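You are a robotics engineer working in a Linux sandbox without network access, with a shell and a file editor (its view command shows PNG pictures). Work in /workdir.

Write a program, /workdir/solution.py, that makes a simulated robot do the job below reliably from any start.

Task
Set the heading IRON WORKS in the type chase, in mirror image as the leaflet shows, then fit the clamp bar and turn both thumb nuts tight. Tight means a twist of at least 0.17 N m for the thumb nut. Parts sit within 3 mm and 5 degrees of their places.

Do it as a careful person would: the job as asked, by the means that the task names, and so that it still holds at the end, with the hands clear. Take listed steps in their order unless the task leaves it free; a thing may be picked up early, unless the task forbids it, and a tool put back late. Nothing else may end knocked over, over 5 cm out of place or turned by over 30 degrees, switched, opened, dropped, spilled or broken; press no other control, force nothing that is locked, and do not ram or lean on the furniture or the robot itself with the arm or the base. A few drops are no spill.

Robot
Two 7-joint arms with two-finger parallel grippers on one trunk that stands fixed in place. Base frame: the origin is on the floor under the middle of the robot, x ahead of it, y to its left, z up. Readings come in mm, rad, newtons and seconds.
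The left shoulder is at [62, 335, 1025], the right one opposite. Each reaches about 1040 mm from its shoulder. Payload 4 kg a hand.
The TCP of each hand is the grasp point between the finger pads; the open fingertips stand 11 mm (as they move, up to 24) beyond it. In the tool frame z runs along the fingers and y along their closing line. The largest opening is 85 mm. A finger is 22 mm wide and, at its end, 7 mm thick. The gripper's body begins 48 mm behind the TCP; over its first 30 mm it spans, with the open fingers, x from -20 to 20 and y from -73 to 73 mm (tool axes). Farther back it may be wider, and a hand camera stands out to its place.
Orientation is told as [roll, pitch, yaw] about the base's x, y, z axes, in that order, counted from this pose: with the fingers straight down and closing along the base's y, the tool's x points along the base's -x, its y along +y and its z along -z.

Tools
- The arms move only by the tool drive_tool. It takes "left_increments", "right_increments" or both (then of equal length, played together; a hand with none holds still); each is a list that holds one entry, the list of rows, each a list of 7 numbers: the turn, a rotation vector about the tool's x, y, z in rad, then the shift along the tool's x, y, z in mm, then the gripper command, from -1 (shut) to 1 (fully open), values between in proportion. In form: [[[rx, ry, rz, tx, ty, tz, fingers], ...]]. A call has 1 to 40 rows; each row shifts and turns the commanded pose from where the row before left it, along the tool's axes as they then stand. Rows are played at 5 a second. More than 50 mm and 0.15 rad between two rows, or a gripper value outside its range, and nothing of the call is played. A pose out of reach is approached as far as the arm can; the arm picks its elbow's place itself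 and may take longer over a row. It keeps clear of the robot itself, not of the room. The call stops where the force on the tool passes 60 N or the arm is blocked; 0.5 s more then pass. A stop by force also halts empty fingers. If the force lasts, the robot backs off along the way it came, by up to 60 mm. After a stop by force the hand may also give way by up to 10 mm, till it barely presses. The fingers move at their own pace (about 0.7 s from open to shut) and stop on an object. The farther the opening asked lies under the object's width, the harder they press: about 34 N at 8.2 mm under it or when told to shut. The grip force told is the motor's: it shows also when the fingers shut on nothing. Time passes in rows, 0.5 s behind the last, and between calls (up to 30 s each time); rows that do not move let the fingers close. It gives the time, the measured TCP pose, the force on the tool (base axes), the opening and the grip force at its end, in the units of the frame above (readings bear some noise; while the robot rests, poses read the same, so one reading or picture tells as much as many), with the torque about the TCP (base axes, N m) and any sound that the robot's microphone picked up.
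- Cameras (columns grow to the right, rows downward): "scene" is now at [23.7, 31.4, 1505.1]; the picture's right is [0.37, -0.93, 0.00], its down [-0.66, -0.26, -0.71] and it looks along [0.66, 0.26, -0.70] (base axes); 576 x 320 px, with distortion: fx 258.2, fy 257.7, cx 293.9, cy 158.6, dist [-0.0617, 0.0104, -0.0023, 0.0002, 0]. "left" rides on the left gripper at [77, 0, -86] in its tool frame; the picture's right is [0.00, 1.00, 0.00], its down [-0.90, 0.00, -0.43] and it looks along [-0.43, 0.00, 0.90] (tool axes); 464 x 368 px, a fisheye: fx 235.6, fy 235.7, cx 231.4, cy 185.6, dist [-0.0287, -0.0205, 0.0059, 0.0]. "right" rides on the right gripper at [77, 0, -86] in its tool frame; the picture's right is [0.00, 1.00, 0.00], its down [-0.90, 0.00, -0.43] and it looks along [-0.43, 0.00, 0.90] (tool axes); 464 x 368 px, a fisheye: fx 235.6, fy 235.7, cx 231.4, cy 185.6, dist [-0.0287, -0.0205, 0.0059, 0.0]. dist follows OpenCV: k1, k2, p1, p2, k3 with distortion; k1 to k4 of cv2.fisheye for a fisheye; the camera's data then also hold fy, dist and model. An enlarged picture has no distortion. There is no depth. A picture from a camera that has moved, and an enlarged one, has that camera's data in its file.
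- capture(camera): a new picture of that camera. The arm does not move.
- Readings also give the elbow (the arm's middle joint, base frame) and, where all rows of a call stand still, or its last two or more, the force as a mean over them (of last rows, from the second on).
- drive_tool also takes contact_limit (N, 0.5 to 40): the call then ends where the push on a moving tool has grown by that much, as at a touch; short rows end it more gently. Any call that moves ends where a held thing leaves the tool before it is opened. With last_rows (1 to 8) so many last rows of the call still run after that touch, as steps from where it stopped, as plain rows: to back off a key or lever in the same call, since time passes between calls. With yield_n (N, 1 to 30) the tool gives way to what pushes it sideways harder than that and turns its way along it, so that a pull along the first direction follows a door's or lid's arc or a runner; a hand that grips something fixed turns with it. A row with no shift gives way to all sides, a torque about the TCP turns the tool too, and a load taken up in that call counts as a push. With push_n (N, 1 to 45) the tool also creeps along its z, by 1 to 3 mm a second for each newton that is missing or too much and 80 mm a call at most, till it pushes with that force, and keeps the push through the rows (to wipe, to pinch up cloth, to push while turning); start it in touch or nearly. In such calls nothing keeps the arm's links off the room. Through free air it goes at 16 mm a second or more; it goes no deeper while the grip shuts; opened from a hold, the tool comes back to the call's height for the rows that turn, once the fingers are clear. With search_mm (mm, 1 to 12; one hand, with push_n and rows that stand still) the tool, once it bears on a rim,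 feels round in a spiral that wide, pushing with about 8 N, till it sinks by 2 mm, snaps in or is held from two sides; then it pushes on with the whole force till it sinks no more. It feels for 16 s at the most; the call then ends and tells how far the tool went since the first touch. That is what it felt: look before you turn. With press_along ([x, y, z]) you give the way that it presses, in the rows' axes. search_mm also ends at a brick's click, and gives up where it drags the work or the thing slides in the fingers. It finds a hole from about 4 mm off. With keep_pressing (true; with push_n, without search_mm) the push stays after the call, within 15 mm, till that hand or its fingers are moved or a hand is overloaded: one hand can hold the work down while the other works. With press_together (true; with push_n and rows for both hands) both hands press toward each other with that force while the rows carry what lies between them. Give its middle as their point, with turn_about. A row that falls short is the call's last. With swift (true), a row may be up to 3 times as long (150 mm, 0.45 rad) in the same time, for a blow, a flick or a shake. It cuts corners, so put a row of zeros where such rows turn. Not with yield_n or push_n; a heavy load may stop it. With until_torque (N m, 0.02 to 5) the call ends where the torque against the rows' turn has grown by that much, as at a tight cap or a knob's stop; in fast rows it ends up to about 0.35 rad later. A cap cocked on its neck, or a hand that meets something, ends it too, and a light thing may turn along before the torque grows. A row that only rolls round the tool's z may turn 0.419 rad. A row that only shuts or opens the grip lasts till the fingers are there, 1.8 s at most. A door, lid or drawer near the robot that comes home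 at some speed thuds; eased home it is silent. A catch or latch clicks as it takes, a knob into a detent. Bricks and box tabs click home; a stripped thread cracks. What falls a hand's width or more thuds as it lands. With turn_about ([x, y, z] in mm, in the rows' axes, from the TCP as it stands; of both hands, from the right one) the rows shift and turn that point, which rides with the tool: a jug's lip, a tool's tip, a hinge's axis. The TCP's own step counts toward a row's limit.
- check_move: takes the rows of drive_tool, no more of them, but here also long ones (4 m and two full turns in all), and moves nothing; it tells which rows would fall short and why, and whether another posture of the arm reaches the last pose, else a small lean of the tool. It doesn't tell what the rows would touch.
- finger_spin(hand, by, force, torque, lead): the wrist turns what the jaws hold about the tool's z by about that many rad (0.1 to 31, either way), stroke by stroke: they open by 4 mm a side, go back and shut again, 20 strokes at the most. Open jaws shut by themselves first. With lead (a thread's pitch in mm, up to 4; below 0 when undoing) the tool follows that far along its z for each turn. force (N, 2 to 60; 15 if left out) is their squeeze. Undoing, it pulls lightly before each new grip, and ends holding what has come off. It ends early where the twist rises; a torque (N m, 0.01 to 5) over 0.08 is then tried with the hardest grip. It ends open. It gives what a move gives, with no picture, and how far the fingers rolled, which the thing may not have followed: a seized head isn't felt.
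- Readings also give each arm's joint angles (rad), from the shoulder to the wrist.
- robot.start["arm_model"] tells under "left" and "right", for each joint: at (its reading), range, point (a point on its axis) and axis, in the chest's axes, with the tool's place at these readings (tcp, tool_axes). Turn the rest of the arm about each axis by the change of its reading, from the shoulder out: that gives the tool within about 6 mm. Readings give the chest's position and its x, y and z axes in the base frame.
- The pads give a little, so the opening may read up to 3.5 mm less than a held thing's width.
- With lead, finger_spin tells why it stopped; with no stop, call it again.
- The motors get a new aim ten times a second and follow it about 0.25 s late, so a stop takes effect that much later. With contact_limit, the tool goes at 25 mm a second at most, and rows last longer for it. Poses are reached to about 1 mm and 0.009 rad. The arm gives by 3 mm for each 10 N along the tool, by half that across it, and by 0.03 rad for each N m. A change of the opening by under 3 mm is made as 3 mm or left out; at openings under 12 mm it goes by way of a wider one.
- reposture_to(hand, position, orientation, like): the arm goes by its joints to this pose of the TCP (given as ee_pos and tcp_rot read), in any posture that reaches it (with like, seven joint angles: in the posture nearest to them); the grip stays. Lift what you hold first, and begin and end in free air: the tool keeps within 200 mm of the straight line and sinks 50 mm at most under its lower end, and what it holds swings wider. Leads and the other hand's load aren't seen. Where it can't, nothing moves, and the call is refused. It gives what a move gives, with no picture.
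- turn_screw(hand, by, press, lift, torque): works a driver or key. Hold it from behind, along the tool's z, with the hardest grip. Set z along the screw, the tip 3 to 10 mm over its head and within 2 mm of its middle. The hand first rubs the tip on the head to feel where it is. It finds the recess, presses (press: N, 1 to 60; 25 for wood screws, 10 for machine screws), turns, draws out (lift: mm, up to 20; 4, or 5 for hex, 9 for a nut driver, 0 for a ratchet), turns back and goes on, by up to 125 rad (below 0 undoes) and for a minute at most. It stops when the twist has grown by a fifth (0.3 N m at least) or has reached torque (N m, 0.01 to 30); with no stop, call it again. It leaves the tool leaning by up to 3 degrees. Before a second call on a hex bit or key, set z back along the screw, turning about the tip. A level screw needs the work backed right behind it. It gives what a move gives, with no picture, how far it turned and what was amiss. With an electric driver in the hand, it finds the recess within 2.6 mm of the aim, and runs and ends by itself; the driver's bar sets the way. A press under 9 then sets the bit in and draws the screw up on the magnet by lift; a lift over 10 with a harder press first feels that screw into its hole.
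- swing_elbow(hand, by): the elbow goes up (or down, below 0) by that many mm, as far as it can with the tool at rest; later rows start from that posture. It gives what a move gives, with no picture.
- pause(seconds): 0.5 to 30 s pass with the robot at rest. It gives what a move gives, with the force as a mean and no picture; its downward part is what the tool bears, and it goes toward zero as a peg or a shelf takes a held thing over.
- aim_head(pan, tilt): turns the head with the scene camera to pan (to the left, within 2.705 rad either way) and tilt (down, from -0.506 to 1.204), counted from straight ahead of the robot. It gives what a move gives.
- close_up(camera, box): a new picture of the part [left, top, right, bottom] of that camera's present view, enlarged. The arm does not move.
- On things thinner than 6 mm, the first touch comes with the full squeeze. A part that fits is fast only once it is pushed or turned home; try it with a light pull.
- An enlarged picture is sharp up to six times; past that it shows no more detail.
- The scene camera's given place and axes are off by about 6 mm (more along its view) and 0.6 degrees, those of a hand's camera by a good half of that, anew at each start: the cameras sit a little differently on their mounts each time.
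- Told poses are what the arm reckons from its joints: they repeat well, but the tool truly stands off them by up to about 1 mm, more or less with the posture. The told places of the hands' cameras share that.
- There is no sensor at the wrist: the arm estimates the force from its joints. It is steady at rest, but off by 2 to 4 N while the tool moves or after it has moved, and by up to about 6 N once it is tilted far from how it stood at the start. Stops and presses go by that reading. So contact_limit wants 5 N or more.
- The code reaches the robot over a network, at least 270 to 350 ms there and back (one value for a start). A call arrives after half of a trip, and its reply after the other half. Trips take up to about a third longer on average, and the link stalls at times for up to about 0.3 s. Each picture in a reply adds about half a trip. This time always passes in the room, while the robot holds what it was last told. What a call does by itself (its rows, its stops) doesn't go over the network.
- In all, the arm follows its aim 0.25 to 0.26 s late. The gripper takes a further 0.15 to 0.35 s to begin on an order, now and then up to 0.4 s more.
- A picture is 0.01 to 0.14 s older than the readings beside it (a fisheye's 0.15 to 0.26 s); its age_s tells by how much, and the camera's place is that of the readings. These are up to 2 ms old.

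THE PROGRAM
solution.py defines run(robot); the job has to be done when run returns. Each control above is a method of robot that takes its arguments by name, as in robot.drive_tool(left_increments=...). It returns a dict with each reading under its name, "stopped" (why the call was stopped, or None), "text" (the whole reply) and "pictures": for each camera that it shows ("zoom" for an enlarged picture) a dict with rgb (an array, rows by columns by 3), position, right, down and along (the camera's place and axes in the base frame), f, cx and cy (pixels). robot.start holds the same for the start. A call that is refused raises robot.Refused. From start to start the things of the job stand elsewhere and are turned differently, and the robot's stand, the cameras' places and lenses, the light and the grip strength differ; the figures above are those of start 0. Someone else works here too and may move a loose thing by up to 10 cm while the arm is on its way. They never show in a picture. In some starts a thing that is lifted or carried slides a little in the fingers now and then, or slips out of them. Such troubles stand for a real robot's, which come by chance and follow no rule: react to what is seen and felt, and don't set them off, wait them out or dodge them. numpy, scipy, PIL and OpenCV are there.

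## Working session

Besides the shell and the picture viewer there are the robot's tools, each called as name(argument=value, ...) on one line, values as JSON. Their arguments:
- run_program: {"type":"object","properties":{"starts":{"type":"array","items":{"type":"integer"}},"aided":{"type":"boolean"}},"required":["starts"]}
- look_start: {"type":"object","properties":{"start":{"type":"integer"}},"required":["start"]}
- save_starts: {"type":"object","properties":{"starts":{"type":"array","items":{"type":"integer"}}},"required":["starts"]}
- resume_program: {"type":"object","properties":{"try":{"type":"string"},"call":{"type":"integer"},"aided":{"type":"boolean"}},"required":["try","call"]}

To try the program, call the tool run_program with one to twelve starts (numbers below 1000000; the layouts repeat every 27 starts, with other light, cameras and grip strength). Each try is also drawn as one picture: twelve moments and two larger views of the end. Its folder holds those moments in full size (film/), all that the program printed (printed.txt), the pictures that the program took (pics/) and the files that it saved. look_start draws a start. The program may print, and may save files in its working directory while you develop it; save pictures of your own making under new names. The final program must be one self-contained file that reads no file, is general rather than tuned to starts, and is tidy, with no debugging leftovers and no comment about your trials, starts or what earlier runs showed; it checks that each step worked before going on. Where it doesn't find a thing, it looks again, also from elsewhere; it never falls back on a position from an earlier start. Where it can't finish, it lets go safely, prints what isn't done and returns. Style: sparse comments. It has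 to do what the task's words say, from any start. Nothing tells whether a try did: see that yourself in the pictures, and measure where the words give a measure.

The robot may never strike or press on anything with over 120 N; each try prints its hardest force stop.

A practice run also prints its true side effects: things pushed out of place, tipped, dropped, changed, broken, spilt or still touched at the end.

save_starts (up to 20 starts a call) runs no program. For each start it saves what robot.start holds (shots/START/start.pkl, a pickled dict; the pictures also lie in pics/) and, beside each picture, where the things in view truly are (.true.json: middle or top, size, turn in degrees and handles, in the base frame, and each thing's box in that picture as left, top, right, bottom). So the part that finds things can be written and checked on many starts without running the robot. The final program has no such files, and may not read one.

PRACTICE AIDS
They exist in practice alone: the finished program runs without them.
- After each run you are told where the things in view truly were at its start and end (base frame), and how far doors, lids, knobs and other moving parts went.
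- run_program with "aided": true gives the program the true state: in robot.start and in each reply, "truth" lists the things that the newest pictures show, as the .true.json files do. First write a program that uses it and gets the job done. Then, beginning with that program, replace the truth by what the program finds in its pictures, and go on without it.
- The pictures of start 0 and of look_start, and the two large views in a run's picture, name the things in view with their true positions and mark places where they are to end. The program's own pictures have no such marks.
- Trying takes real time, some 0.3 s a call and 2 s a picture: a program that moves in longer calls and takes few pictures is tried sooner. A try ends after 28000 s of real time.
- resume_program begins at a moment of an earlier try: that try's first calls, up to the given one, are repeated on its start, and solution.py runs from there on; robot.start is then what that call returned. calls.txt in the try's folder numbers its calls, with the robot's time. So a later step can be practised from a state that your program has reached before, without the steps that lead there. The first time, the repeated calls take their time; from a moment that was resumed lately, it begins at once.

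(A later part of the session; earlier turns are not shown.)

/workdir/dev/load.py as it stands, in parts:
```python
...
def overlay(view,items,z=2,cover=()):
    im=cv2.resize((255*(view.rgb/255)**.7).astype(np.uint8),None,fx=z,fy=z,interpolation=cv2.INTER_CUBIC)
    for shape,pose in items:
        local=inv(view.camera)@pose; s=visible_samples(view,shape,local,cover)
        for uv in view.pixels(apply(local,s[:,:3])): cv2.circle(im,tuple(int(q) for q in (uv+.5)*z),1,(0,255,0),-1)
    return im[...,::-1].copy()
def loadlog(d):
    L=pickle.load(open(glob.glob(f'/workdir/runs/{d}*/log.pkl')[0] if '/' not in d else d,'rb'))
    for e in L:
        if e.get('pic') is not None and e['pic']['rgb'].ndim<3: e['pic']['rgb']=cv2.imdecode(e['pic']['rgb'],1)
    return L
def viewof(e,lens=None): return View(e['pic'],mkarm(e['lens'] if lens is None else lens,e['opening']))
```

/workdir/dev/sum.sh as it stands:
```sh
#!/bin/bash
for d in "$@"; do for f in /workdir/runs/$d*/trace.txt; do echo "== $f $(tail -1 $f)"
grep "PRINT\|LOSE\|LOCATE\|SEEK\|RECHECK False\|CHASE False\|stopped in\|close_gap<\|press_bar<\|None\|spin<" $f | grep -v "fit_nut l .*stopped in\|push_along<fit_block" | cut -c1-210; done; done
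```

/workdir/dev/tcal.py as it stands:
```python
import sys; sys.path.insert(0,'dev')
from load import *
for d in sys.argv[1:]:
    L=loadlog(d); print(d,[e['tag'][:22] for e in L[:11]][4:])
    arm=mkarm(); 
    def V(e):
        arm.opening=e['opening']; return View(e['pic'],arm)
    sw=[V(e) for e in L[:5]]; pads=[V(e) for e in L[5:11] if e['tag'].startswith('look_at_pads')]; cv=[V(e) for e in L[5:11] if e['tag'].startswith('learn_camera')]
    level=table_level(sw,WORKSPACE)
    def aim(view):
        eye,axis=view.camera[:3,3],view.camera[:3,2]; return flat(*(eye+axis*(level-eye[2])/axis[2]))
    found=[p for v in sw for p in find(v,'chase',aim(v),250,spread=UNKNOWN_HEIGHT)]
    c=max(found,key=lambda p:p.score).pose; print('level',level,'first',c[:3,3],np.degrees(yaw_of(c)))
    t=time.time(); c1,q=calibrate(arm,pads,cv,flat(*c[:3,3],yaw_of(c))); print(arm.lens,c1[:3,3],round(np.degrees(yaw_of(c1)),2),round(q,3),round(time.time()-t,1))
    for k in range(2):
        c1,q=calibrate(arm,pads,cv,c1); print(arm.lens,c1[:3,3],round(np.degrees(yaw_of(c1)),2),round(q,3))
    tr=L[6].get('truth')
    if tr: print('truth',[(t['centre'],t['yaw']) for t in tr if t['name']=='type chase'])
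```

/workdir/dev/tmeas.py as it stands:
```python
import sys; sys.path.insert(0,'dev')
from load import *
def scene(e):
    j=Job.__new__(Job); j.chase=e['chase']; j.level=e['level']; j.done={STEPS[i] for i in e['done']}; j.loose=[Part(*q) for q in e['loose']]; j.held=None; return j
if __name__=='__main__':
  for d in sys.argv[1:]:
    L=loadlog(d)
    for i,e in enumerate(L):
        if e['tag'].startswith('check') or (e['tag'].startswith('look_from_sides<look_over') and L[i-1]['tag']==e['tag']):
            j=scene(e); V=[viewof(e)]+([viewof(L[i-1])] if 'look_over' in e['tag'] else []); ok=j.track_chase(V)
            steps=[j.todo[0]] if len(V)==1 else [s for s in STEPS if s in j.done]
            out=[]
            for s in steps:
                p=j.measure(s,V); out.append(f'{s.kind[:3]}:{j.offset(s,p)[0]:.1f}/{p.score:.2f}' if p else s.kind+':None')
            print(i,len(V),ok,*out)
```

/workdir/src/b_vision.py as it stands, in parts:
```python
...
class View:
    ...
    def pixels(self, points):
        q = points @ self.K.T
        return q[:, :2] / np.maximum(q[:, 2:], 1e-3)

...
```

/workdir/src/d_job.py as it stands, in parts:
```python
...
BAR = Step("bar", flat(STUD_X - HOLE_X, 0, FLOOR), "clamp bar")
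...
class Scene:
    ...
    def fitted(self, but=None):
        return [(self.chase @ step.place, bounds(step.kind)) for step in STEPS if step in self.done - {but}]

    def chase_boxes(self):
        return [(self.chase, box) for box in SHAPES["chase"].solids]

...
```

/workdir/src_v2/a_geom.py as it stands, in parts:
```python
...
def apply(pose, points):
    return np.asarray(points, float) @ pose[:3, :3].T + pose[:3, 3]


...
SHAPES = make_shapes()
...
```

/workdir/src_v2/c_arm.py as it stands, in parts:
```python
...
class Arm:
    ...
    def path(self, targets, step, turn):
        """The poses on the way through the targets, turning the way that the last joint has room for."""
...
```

```bash
cd /workdir && bash dev/sum.sh 017; for s in 133 125 120; do tail -45 runs/017_start$s/trace.txt | grep -v "MEASURE [A-Z]\|MEASURE spa" | cut -c1-200; done
```

```text
== /workdir/runs/017_start118/trace.txt real 1772 cpu 87
PRINT spacer in line 1: the chase was not found; trying again
PRINT I in line 1: it has slid in the fingers; trying again
114 put_down<empty_hand<put_right l t 255.6 [677.6, 123.0, 773.8] F [1.6, 0.0, 2.3] op 29.9 q7 -0.8 stopped in row 2 (left hand): the force on the tool changed by as much
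PRINT I in line 1: it has slid in the fingers; trying again
PRINT I in line 1: it has slid in the fingers; trying again
352 go<shut_hand_at<press_bar<fit_bar l t 694.9 [750.9, 232.3, 818.3] F [0.6, 0.8, 1.0] op 0.0 q7 -1.7 
353 press_bar<fit_bar l t 697.6 [751.4, 232.6, 782.8] F [0.9, 1.5, 5.2] op 0.0 q7 -1.7 
354 rise<press_bar<fit_bar l t 698.9 [751.5, 232.9, 816.4] F [0.8, 1.5, -0.6] op 0.0 q7 -1.7 
366 spin<run_down<fit_nut l t 782.4 [754.7, 202.3, 791.0] F [1.3, 0.7, -0.3] op 35.7 q7 2.7  fingers rolled=15.359 strokes=6
368 spin<run_down<fit_nut l t 855.5 [754.3, 202.8, 785.5] F [1.2, -0.1, 0.5] op 35.7 q7 2.7  fingers rolled=15.708 strokes=6
370 spin<run_down<fit_nut l t 929.5 [754.1, 202.5, 787.5] F [1.2, 1.1, 0.3] op 35.7 q7 0.1 the twist at the wrist rose to the torque asked for fingers rolled=9.46 strokes=8
398 spin<run_down<fit_nut l t 1047.9 [749.5, 262.2, 790.2] F [0.5, 0.4, -0.1] op 35.1 q7 2.8  fingers rolled=15.533 strokes=6
400 spin<run_down<fit_nut l t 1120.1 [749.3, 262.4, 784.9] F [2.4, 0.1, 1.0] op 35.1 q7 2.8  fingers rolled=15.708 strokes=6
402 spin<run_down<fit_nut l t 1183.2 [748.9, 262.3, 787.0] F [0.2, 0.7, -0.1] op 35.7 q7 -0.1 the twist at the wrist rose to the torque asked for fingers rolled=7.261 strokes=6
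PRINT All is set and tight.
== /workdir/runs/017_start120/trace.txt real 1664 cpu 74
LOSE ('W', 614.7, -75.8, 750.3, 'up', 0.0, 0.0, 1.0, 'yaw', 174, 'q', 0.81)
PRINT W in line 2: the fingers did not close on it; trying again
SEEK [('W', 545.6, -92.7, 750.3, 'up', 0.0, 0.0, 1.0, 'yaw', 174, 'q', 0.85)]
340 spin<run_down<fit_nut l t 707.2 [625.1, 301.4, 791.4] F [2.8, -2.5, -0.6] op 35.7 q7 2.8  fingers rolled=15.882 strokes=6
343 spin<run_down<fit_nut l t 783.8 [626.3, 301.8, 787.3] F [1.0, -1.6, 0.9] op 35.7 q7 2.0  fingers rolled=17.977 strokes=6
345 spin<run_down<fit_nut l t 813.1 [625.6, 301.0, 790.5] F [-0.7, -0.1, -0.4] op 36.0 q7 2.4 it turns too hard, or the strokes slip, at about 0.28 N m fingers rolled=3.316 strokes=3
371 spin<run_down<fit_nut l t 933.7 [603.1, 245.6, 791.8] F [1.5, -0.8, -1.4] op 35.7 q7 2.9  fingers rolled=16.057 strokes=6
374 spin<run_down<fit_nut l t 1009.7 [603.9, 245.3, 787.7] F [2.0, -0.7, 0.1] op 35.7 q7 2.2  fingers rolled=17.977 strokes=6
376 spin<run_down<fit_nut l t 1066.3 [603.6, 245.6, 789.5] F [2.1, -0.2, 0.4] op 36.0 q7 1.6 it turns too hard, or the strokes slip, at about 0.28 N m fingers rolled=8.447 strokes=5
381 put_chase_back<finish l t 1078.6 [594.7, 282.0, 764.4] F [1.9, -0.4, 0.5] op 0.0 q7 0.2 stopped in row 10 (left hand): the force on the tool changed by as muc
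PRINT Not done: clamp bar
== /workdir/runs/017_start125/trace.txt real 1617 cpu 78
27 put_down<shift<draw_chase_near l t 80.0 [561.1, 39.4, 771.2] F [-1.5, -0.8, 1.8] op 24.2 q7 1.2 stopped in row 3 (left hand): the force on the tool changed by as much
157 put_down<shift<take l t 319.7 [635.4, -12.8, 768.3] F [0.5, 0.6, 3.2] op 19.5 q7 -0.7 stopped in row 3 (left hand): the force on the tool changed by as much
LOSE ('bar', 597.6, -9.8, 745.5, 'up', 0.0, 0.0, 1.0, 'yaw', -10, 'q', 0.77)
PRINT clamp bar: the fingers did not close on it; trying again
SEEK [('bar', 592.8, -65.5, 745.5, 'up', 0.0, 0.0, 1.0, 'yaw', -11, 'q', 0.7)]
322 spin<run_down<fit_nut l t 685.9 [693.6, 236.8, 792.9] F [-2.6, 0.8, 0.6] op 35.5 q7 2.8  fingers rolled=15.708 strokes=6
324 spin<run_down<fit_nut l t 758.0 [692.9, 237.1, 788.3] F [-0.3, 1.0, 0.6] op 35.5 q7 2.8  fingers rolled=15.708 strokes=6
327 spin<run_down<fit_nut l t 808.5 [693.3, 237.2, 786.9] F [-2.0, -0.6, 1.5] op 36.3 q7 -0.3 the twist at the wrist rose to the torque asked for fingers rolled=6.528 strokes=5
341 spin<run_down<fit_nut l t 891.0 [635.0, 221.2, 792.2] F [-0.5, -0.8, 1.6] op 35.1 q7 2.8  fingers rolled=15.882 strokes=6
344 spin<run_down<fit_nut l t 966.8 [635.3, 221.2, 789.6] F [-1.7, 0.8, 0.7] op 35.1 q7 2.1  fingers rolled=17.977 strokes=6
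346 spin<run_down<fit_nut l t 1004.3 [635.1, 221.3, 789.9] F [-0.6, 0.2, 1.7] op 35.5 q7 0.3 the twist at the wrist rose to the torque asked for fingers rolled=4.032 strokes=4
PRINT Not done: clamp bar
== /workdir/runs/017_start133/trace.txt real 1590 cpu 66
310 go<shut_hand_at<press_bar<fit_bar l t 600.6 [748.0, 195.3, 819.4] F [1.3, -1.1, 1.6] op 0.0 q7 -1.5 
311 press_bar<fit_bar l t 603.4 [749.0, 195.0, 783.5] F [-0.7, -0.4, 6.0] op 0.0 q7 -1.5 
312 rise<press_bar<fit_bar l t 604.6 [748.7, 194.8, 816.2] F [1.0, -2.1, -0.9] op 0.0 q7 -1.5 
324 spin<run_down<fit_nut l t 686.8 [745.6, 164.8, 790.9] F [1.0, -1.4, 0.1] op 35.3 q7 2.7  fingers rolled=15.359 strokes=6
326 spin<run_down<fit_nut l t 759.9 [745.1, 164.9, 785.8] F [1.0, -2.5, 0.6] op 35.3 q7 2.7  fingers rolled=15.708 strokes=6
328 spin<run_down<fit_nut l t 823.3 [745.6, 165.2, 788.0] F [1.1, -1.5, 2.2] op 35.5 q7 -0.7  fingers rolled=7.906 strokes=6
330 spin<run_down<fit_nut l t 836.9 [745.0, 164.8, 788.8] F [2.4, -0.3, 0.3] op 35.5 q7 -0.6 the twist at the wrist rose to the torque asked for fingers rolled=0.017 strokes=2
344 spin<run_down<fit_nut l t 919.5 [751.7, 224.6, 791.7] F [2.0, -1.4, 0.3] op 35.3 q7 2.7  fingers rolled=15.359 strokes=6
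346 spin<run_down<fit_nut l t 992.5 [752.0, 224.6, 786.2] F [1.5, -1.7, 0.2] op 35.3 q7 2.7  fingers rolled=15.708 strokes=6
348 spin<run_down<fit_nut l t 1043.5 [751.6, 225.1, 788.4] F [1.0, -0.8, -0.1] op 35.5 q7 0.3 the twist at the wrist rose to the torque asked for fingers rolled=6.51 strokes=5
353 put_chase_back<finish l t 1054.1 [570.9, 213.0, 766.0] F [3.3, -2.1, 0.5] op 0.0 q7 -0.1 stopped in row 8 (left hand): the force on the tool changed by as much
PRINT Not done: clamp bar
341 pic 93 line_up
CHASE True [676.07 202.88 739.51] 174.1
342 fit_nut l t 855.9 [752.7, 224.9, 800.0] F [1.3, -2.4, 1.2] op 23.3 q7 0.0 
343 fit_nut l t 857.8 [752.4, 224.7, 794.0] F [1.4, -1.9, 1.7] op 23.3 q7 0.0 stopped in row 5 (left hand): the force on the tool changed by as much
344 spin<run_down<fit_nut l t 919.5 [751.7, 224.6, 791.7] F [2.0, -1.4, 0.3] op 35.3 q7 2.7  fingers rolled=15.359 strokes=6
345 span_nut<run_down<fit_nut l t 921.0 [752.2, 223.8, 789.3] F [2.0, -2.3, 0.9] op 35.5 q7 2.7 
346 spin<run_down<fit_nut l t 992.5 [752.0, 224.6, 786.2] F [1.5, -1.7, 0.2] op 35.3 q7 2.7  fingers rolled=15.708 strokes=6
347 span_nut<run_down<fit_nut l t 994.0 [751.6, 224.9, 789.9] F [1.4, -2.8, 0.2] op 35.3 q7 2.7 
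348 spin<run_down<fit_nut l t 1043.5 [751.6, 225.1, 788.4] F [1.0, -0.8, -0.1] op 35.5 q7 0.3 the twist at the wrist rose to the torque asked for fingers rolled=6.51 strokes=5
349 check<fit_nut l t 1045.0 [751.5, 225.2, 823.6] F [2.8, -2.2, -0.2] op 35.5 q7 0.3 
350 pic 94 check<fit_nut
CHASE True [676.13 203.08 739.53] 174.1
MEASURE thumb nut 2 () (array([-0.  , -0.02, -1.17]), 0.0, 'q', 0.71)
351 go<shut_hand_at<put_chase_back<finish l t 1048.4 [554.1, 214.7, 816.7] F [2.0, -2.2, -0.3] op 0.0 q7 -0.1 
352 put_chase_back<finish l t 1051.7 [555.2, 214.4, 766.8] F [1.7, -1.9, 1.5] op 0.0 q7 -0.1 
353 put_chase_back<finish l t 1054.1 [570.9, 213.0, 766.0] F [3.3, -2.1, 0.5] op 0.0 q7 -0.1 stopped in row 8 (left hand): the force on the tool changed by as much
354 put_chase_back<finish l t 1055.6 [563.2, 214.1, 765.9] F [1.8, -1.2, -0.2] op 0.0 q7 -0.1 
355 rise<go<face<look_from_sides l t 1056.9 [563.2, 213.9, 818.3] F [1.7, -1.2, -1.0] op 0.0 q7 -0.1 
356 go<face<look_from_sides<look_over_chase l t 1059.2 [702.1, 197.2, 880.7] F [1.7, -1.2, -0.4] op 85.2 q7 0.0 
357 pic 95 look_from_sides<look_over_chase<put_chase_back<finish
358 go<face<look_from_sides<look_over_chase l t 1064.0 [676.9, 222.8, 881.1] F [1.2, -1.2, -0.6] op 85.2 q7 -1.8 
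359 pic 96 look_from_sides<look_over_chase<put_chase_back<finish
CHASE True [687.71 201.8  739.66] 174.3
360 go<face<look_from_sides<look_over_chase l t 1069.5 [707.9, 196.9, 881.0] F [0.9, -2.4, -0.3] op 85.2 q7 0.0 
361 pic 97 look_from_sides<look_over_chase<inspect<finish
362 go<face<look_from_sides<look_over_chase l t 1074.4 [681.7, 222.3, 880.9] F [1.3, -1.9, 0.1] op 85.2 q7 -1.8 
363 pic 98 look_from_sides<look_over_chase<inspect<finish
CHASE True [687.7  201.86 739.73] 174.3
MEASURE clamp bar () (array([-0.92, -0.13,  4.16]), 0.8, 'q', 0.64)
MEASURE thumb nut 1 () (array([-0.06, -0.08, -0.58]), -0.0, 'q', 0.74)
MEASURE thumb nut 2 () (array([-0.08,  0.04, -0.83]), -0.0, 'q', 0.82)
364 park<finish l t 1082.3 [390.1, 501.5, 1060.2] F [2.0, -1.1, 1.3] op 85.2 q7 0.1 
PRINT Not done: clamp bar
real 1590 cpu 66
348 pic 97 check<fit_nut
CHASE True [682.96 158.73 739.96] -74.5
MEASURE thumb nut 2 () (array([-0.07,  0.07, -0.83]), 0.0, 'q', 0.71)
349 go<shut_hand_at<put_chase_back<finish l t 1011.4 [651.6, 274.5, 818.2] F [-0.2, -0.4, 1.8] op 0.0 q7 -1.6 
350 put_chase_back<finish l t 1014.7 [651.7, 274.0, 767.6] F [-1.9, 0.3, 0.9] op 0.0 q7 -1.6 
351 put_chase_back<finish l t 1017.5 [660.0, 253.0, 766.9] F [-4.9, 16.3, 2.1] op 0.0 q7 -1.7 
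352 put_chase_back<finish l t 1019.0 [657.7, 260.2, 767.4] F [-0.8, -0.7, 2.1] op 0.0 q7 -1.7 
353 rise<go<face<look_from_sides l t 1020.2 [657.5, 261.0, 818.8] F [-1.8, 0.1, 1.2] op 0.0 q7 -1.7 
354 go<face<look_from_sides<look_over_chase l t 1024.7 [708.2, 139.2, 882.2] F [-1.9, -0.8, 1.9] op 85.0 q7 0.0 
355 pic 98 look_from_sides<look_over_chase<put_chase_back<finish
356 go<face<look_from_sides<look_over_chase l t 1029.5 [684.3, 167.0, 882.0] F [-1.1, -0.3, 1.4] op 85.0 q7 -1.8 
357 pic 99 look_from_sides<look_over_chase<put_chase_back<finish
CHASE True [686.51 146.79 739.94] -74.8
358 go<shut_hand_at<put_chase_back<finish l t 1034.2 [614.1, 125.8, 817.2] F [0.6, 0.6, 1.0] op 0.0 q7 -0.6 
359 put_chase_back<finish l t 1037.4 [613.7, 126.5, 767.1] F [0.2, -0.8, 1.2] op 0.0 q7 -0.6 
360 put_chase_back<finish l t 1040.7 [650.1, 134.5, 764.6] F [-11.9, -3.4, 1.6] op 0.0 q7 -0.5 
361 put_chase_back<finish l t 1042.1 [642.3, 132.7, 764.4] F [-1.0, 0.2, 1.8] op 0.0 q7 -0.5 
362 rise<go<face<look_from_sides l t 1043.4 [641.5, 132.7, 818.3] F [-0.6, 0.0, 0.3] op 0.0 q7 -0.5 
363 go<face<look_from_sides<look_over_chase l t 1045.6 [730.6, 147.8, 882.2] F [0.3, -0.9, 0.7] op 85.0 q7 0.0 
364 pic 100 look_from_sides<look_over_chase<put_chase_back<finish
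365 go<face<look_from_sides<look_over_chase l t 1050.4 [710.7, 174.9, 881.3] F [-0.1, -0.8, 1.4] op 85.0 q7 -1.9 
366 pic 101 look_from_sides<look_over_chase<put_chase_back<finish
CHASE True [712.08 154.43 739.79] -75.9
367 go<face<look_from_sides<look_over_chase l t 1056.2 [730.2, 148.6, 882.0] F [-1.0, 0.8, 1.4] op 85.0 q7 0.0 
368 pic 102 look_from_sides<look_over_chase<inspect<finish
369 go<face<look_from_sides<look_over_chase l t 1061.0 [709.6, 175.4, 881.0] F [0.4, 1.1, 0.7] op 85.0 q7 -1.8 
370 pic 103 look_from_sides<look_over_chase<inspect<finish
CHASE True [712.08 154.3  739.73] -76.0
MEASURE clamp bar () (array([-0.43, -0.67,  3.98]), 0.4, 'q', 0.7)
MEASURE thumb nut 1 () (array([ 0.19,  0.06, -0.89]), -0.0, 'q', 0.64)
MEASURE thumb nut 2 () (array([ 0.11, -0.05, -1.13]), -0.0, 'q', 0.64)
371 park<finish l t 1069.4 [392.5, 501.9, 1060.2] F [-0.8, -0.5, 1.3] op 85.0 q7 0.1 
PRINT Not done: clamp bar
real 1617 cpu 78
CHASE True [683.17 244.75 739.78] -21.8
369 fit_nut l t 869.3 [603.7, 245.9, 801.2] F [0.2, -2.1, -0.9] op 23.4 q7 -0.2 
370 fit_nut l t 871.6 [604.3, 245.5, 795.6] F [1.4, -1.5, 3.0] op 23.4 q7 -0.2 
371 spin<run_down<fit_nut l t 933.7 [603.1, 245.6, 791.8] F [1.5, -0.8, -1.4] op 35.7 q7 2.9  fingers rolled=16.057 strokes=6
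372 span_nut<run_down<fit_nut l t 942.5 [603.0, 246.0, 791.5] F [0.4, -1.5, -1.3] op 35.7 q7 -1.7 
373 span_nut<run_down<fit_nut l t 944.9 [602.6, 245.2, 790.9] F [4.5, -1.8, -0.3] op 35.7 q7 -2.3 
374 spin<run_down<fit_nut l t 1009.7 [603.9, 245.3, 787.7] F [2.0, -0.7, 0.1] op 35.7 q7 2.2  fingers rolled=17.977 strokes=6
375 span_nut<run_down<fit_nut l t 1011.2 [603.6, 246.0, 790.1] F [2.1, -0.5, 0.6] op 35.7 q7 2.2 
376 spin<run_down<fit_nut l t 1066.3 [603.6, 245.6, 789.5] F [2.1, -0.2, 0.4] op 36.0 q7 1.6 it turns too hard, or the strokes slip, at about 0.28 N m fingers rolled=8.447 strokes=5
377 check<fit_nut l t 1067.7 [604.3, 245.9, 824.6] F [1.3, 0.0, 0.4] op 36.0 q7 1.6 
378 pic 100 check<fit_nut
CHASE True [683.32 244.83 739.59] -21.4
MEASURE thumb nut 2 () (array([-0.1 ,  0.02, -0.51]), 0.0, 'q', 0.74)
379 go<shut_hand_at<put_chase_back<finish l t 1072.4 [571.1, 290.4, 816.8] F [2.0, -2.2, -1.1] op 0.0 q7 0.2 
380 put_chase_back<finish l t 1075.6 [571.0, 290.0, 766.4] F [2.3, -0.9, -0.2] op 0.0 q7 0.2 
381 put_chase_back<finish l t 1078.6 [594.7, 282.0, 764.4] F [1.9, -0.4, 0.5] op 0.0 q7 0.2 stopped in row 10 (left hand): the force on the tool changed by as muc
382 put_chase_back<finish l t 1080.1 [589.7, 285.2, 764.5] F [2.5, -2.1, 4.8] op 0.0 q7 0.2 
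383 rise<go<face<look_from_sides l t 1081.3 [589.1, 286.0, 816.6] F [2.2, -0.8, -0.6] op 0.0 q7 0.2 
384 go<face<look_from_sides<look_over_chase l t 1083.6 [720.7, 237.1, 876.2] F [2.5, -1.9, -1.2] op 85.0 q7 0.0 
385 pic 101 look_from_sides<look_over_chase<put_chase_back<finish
386 go<face<look_from_sides<look_over_chase l t 1088.5 [692.2, 261.7, 881.4] F [3.5, -0.6, 0.8] op 85.0 q7 -1.8 
387 pic 102 look_from_sides<look_over_chase<put_chase_back<finish
CHASE True [701.74 238.31 739.68] -21.8
388 go<face<look_from_sides<look_over_chase l t 1093.9 [724.1, 236.8, 881.0] F [1.9, -0.1, -0.3] op 85.0 q7 0.0 
389 pic 103 look_from_sides<look_over_chase<inspect<finish
390 go<face<look_from_sides<look_over_chase l t 1098.8 [697.2, 260.4, 881.0] F [1.9, -1.5, -0.2] op 85.0 q7 -1.8 
391 pic 104 look_from_sides<look_over_chase<inspect<finish
CHASE True [701.71 238.17 739.81] -21.8
MEASURE clamp bar () (array([0.75, 0.25, 3.43]), 0.0, 'q', 0.74)
MEASURE thumb nut 1 () (array([ 0.17, -0.06, -0.85]), -0.0, 'q', 0.81)
MEASURE thumb nut 2 () (array([ 0.18, -0.02, -0.77]), -0.0, 'q', 0.84)
392 park<finish l t 1108.0 [392.0, 503.9, 1059.1] F [1.8, -0.8, 0.5] op 85.0 q7 0.1 
PRINT Not done: clamp bar
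real 1664 cpu 74
```

```bash
cd /workdir && grep "MEASURE clamp" runs/01[67]*/trace.txt; grep -n "HOLD I\|slid" runs/017_start118/trace.txt; head -30 runs/017_start118/trace.txt | cut -c1-200; python - <<'EOF'
import sys; sys.path.insert(0,'dev')
from tmeas import *
L=loadlog('017_start133')
ims=[]
for i in (97,98):
    e=L[i]; j=scene(e); v=viewof(e); pl=j.chase@BAR.place
    im=overlay(v,[(SHAPES['bar'],pl)],3,j.chase_boxes()+j.fitted(BAR)); uv=v.pixels(apply(inv(v.camera),[pl[:3,3]]))[0]*3
    x,y=np.clip(uv.astype(int)-350,0,None); c=np.zeros((700,700,3),np.uint8); q=im[y:y+700,x:x+700]; c[:q.shape[0],:q.shape[1]]=q; ims.append(c)
cv2.imwrite('/tmp/a.png',np.hstack(ims))
EOF
```

```text
runs/016_start37/trace.txt:MEASURE clamp bar () (array([-0.19, -0.5 ,  1.89]), 1.2, 'q', 0.8)
runs/016_start37/trace.txt:MEASURE clamp bar () (array([0.16, 0.22, 0.12]), 0.2, 'q', 0.73)
runs/016_start52/trace.txt:MEASURE clamp bar () None
runs/016_start52/trace.txt:MEASURE clamp bar () (array([0.06, 0.09, 1.04]), 0.4, 'q', 0.49)
runs/016_start52/trace.txt:MEASURE clamp bar () (array([ 0.13, -0.1 , -0.76]), 0.3, 'q', 0.67)
runs/017_start118/trace.txt:MEASURE clamp bar () (array([-0.7 , -0.26,  2.4 ]), -0.5, 'q', 0.81)
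runs/017_start118/trace.txt:MEASURE clamp bar () (array([-0.16,  0.15,  0.07]), -0.6, 'q', 0.72)
runs/017_start120/trace.txt:MEASURE clamp bar () (array([0.17, 0.52, 0.84]), -0.4, 'q', 0.81)
runs/017_start120/trace.txt:MEASURE clamp bar () (array([0.75, 0.25, 3.43]), 0.0, 'q', 0.74)
runs/017_start125/trace.txt:MEASURE clamp bar () (array([-0.51,  0.23,  1.72]), 0.3, 'q', 0.81)
runs/017_start125/trace.txt:MEASURE clamp bar () (array([-0.43, -0.67,  3.98]), 0.4, 'q', 0.7)
runs/017_start133/trace.txt:MEASURE clamp bar () (array([-0.03, -0.37,  2.74]), 1.2, 'q', 0.77)
runs/017_start133/trace.txt:MEASURE clamp bar () (array([-0.92, -0.13,  4.16]), 0.8, 'q', 0.64)
127:HOLD I [-4.48 -0.03 -4.09] [  0.2  -19.37   0.17] q 0.76
130:HOLD I [ 2.25  0.06 -1.41] [0.1  3.69 0.07] q 0.88
131:PRINT I in line 1: it has slid in the fingers; trying again
144:HOLD I [-5.36  0.18 -3.56] [ -0.15 -20.69   0.42] q 0.79
147:HOLD I [ 2.25  0.09 -1.58] [0.08 3.06 0.47] q 0.88
148:PRINT I in line 1: it has slid in the fingers; trying again
162:HOLD I [-6.3  -0.12 -3.29] [  0.35 -20.72   0.05] q 0.77
165:HOLD I [ 1.57  0.05 -1.6 ] [0.11 3.15 0.2 ] q 0.88
166:PRINT I in line 1: it has slid in the fingers; trying again
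179:HOLD I [ 1.28  0.03 -1.59] [ 0.28  1.42 -0.32] q 0.76
182:HOLD I [ 1.85  0.07 -1.87] [ 0.14  3.03 -0.02] q 0.88
1 park<use<go<face r t 5.5 [391.9, -502.7, 1060.5] F [1.2, 1.2, 0.4] op 85.3 q7 0.1 
2 go<face<sweep<survey l t 11.5 [661.2, 607.4, 1029.2] F [-1.0, 0.1, 1.1] op 85.3 q7 0.0 
3 pic 0 sweep<survey
4 go<face<sweep<survey l t 14.6 [658.7, 416.7, 1029.0] F [1.1, -0.3, 0.2] op 85.3 q7 0.0 
5 pic 1 sweep<survey
6 go<face<sweep<survey l t 17.6 [658.7, 226.5, 1029.2] F [-1.2, 1.3, 0.8] op 85.3 q7 -0.0 
7 pic 2 sweep<survey
8 go<face<sweep<survey l t 20.8 [662.2, 35.0, 1029.1] F [0.9, 0.0, 0.8] op 85.3 q7 -0.1 
9 pic 3 sweep<survey
10 go<face<sweep<survey l t 23.9 [658.4, -154.4, 1028.3] F [-0.6, -1.2, -0.3] op 85.3 q7 -0.1 
11 pic 4 sweep<survey
12 go<face<learn_camera<survey l t 31.8 [724.7, 233.6, 883.7] F [-0.1, -0.5, -0.1] op 85.3 q7 -1.9 
13 pic 5 learn_camera<survey
14 pic 6 look_at_pads<learn_camera<survey
15 go<face<learn_camera<survey l t 37.5 [756.2, 208.3, 942.6] F [0.2, 0.3, -0.8] op 40.0 q7 -0.0 
16 pic 7 learn_camera<survey
17 pic 8 look_at_pads<learn_camera<survey
18 go<face<learn_camera<survey l t 43.2 [717.7, 194.5, 883.6] F [0.9, 0.9, 0.4] op 85.3 q7 1.9 
19 pic 9 learn_camera<survey
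PRINT spacer in line 1: the chase was not found; trying again
20 go<face<sweep<survey l t 63.1 [552.5, 711.6, 1014.2] F [0.4, 0.3, -0.5] op 85.3 q7 -0.5 
21 pic 10 sweep<survey
22 go<face<sweep<survey l t 66.0 [565.2, 535.6, 1014.4] F [-0.5, -0.5, -1.0] op 85.3 q7 -0.5 
23 pic 11 sweep<survey
24 go<face<sweep<survey l t 68.8 [587.0, 357.2, 1014.9] F [-0.9, -1.3, 0.1] op 85.3 q7 -0.5 
25 pic 12 sweep<survey
26 go<face<sweep<survey l t 72.1 [613.3, 169.3, 1015.8] F [0.4, -0.4, 0.2] op 85.3 q7 -0.6 
27 pic 13 sweep<survey
28 go<face<sweep<survey l t 75.1 [636.1, -27.0, 1015.3] F [0.3, 0.0, 0.7] op 85.3 q7 -0.7 
29 pic 14 sweep<survey
```

View /tmp/a.png

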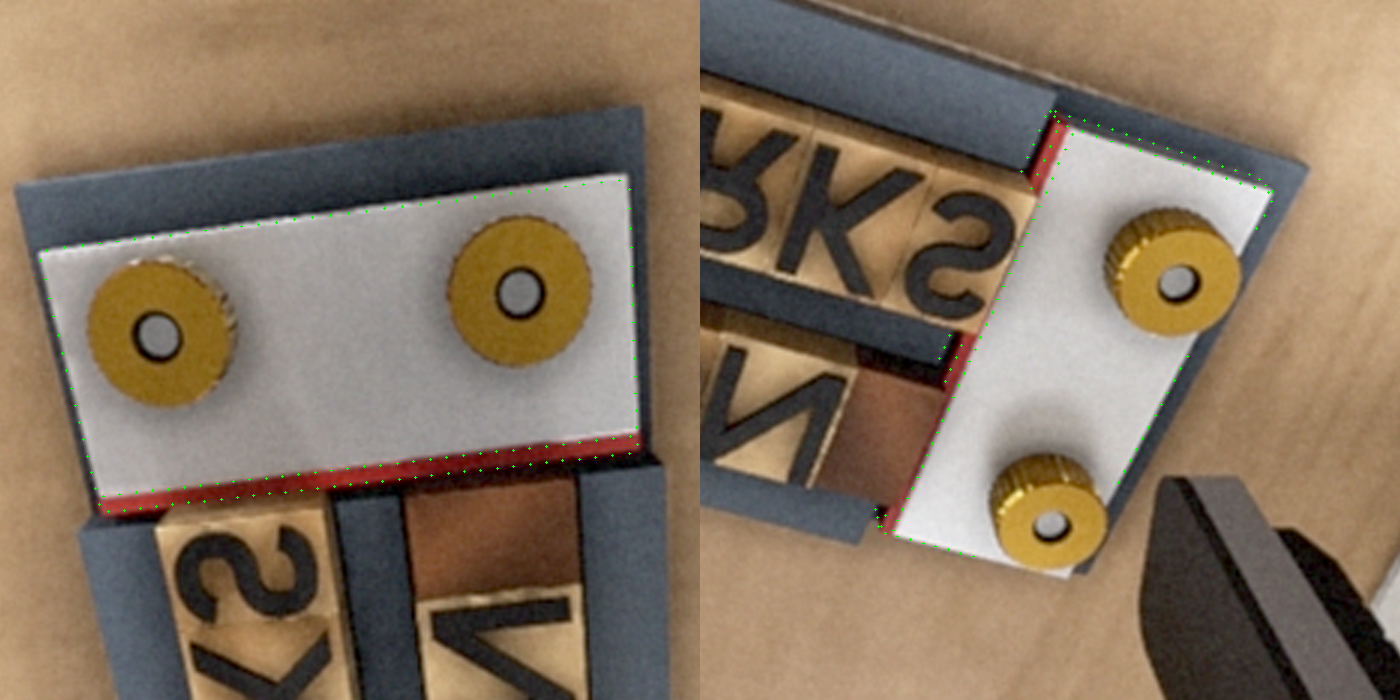

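```bash
cd /workdir && python dev/tcal.py 017_start118; grep SURVEY runs/017_start118/trace.txt | cut -c1-200;  python - <<'EOF'
import sys; sys.path.insert(0,'dev')
from load import *
L=loadlog('017_start118')
ims=[cv2.resize(L[i]['pic']['rgb'][...,::-1],(464,464)) for i in (2,3,5,7,9,6)]
cv2.imwrite('/tmp/a.png',np.vstack([np.hstack(ims[:3]),np.hstack(ims[3:])]))
EOF
```

```text
017_start118 ['sweep<survey', 'learn_camera<survey', 'look_at_pads<learn_cam', 'learn_camera<survey', 'look_at_pads<learn_cam', 'learn_camera<survey', 'sweep<survey']
level 758.0 first [730.47 211.51 747.63] 5.901669449658059
[ 0.44 -2.07  2.01 -0.15  0.07 -0.12] [735.22 208.84 746.35] 5.38 0.38 5.0
[ 0.47 -1.54  1.71  0.35  0.01 -0.22] [731.72 212.07 739.54] 5.49 0.423
[ 0.77 -2.22  2.17 -0.32 -0.22 -0.13] [731.68 210.91 739.46] 5.3 0.532
SURVEY level 739.13 lens [ 1.09 -1.92  2.32 -0.12 -0.41  0.2 ] [('spacer', 555, 292, 0.93), ('spacer', 595, 139, 0.92), ('S', 590, 450, 0.92), ('W', 741, 44, 0.86), ('nut', 621, 16, 0.8), ('O', 727, 3
```

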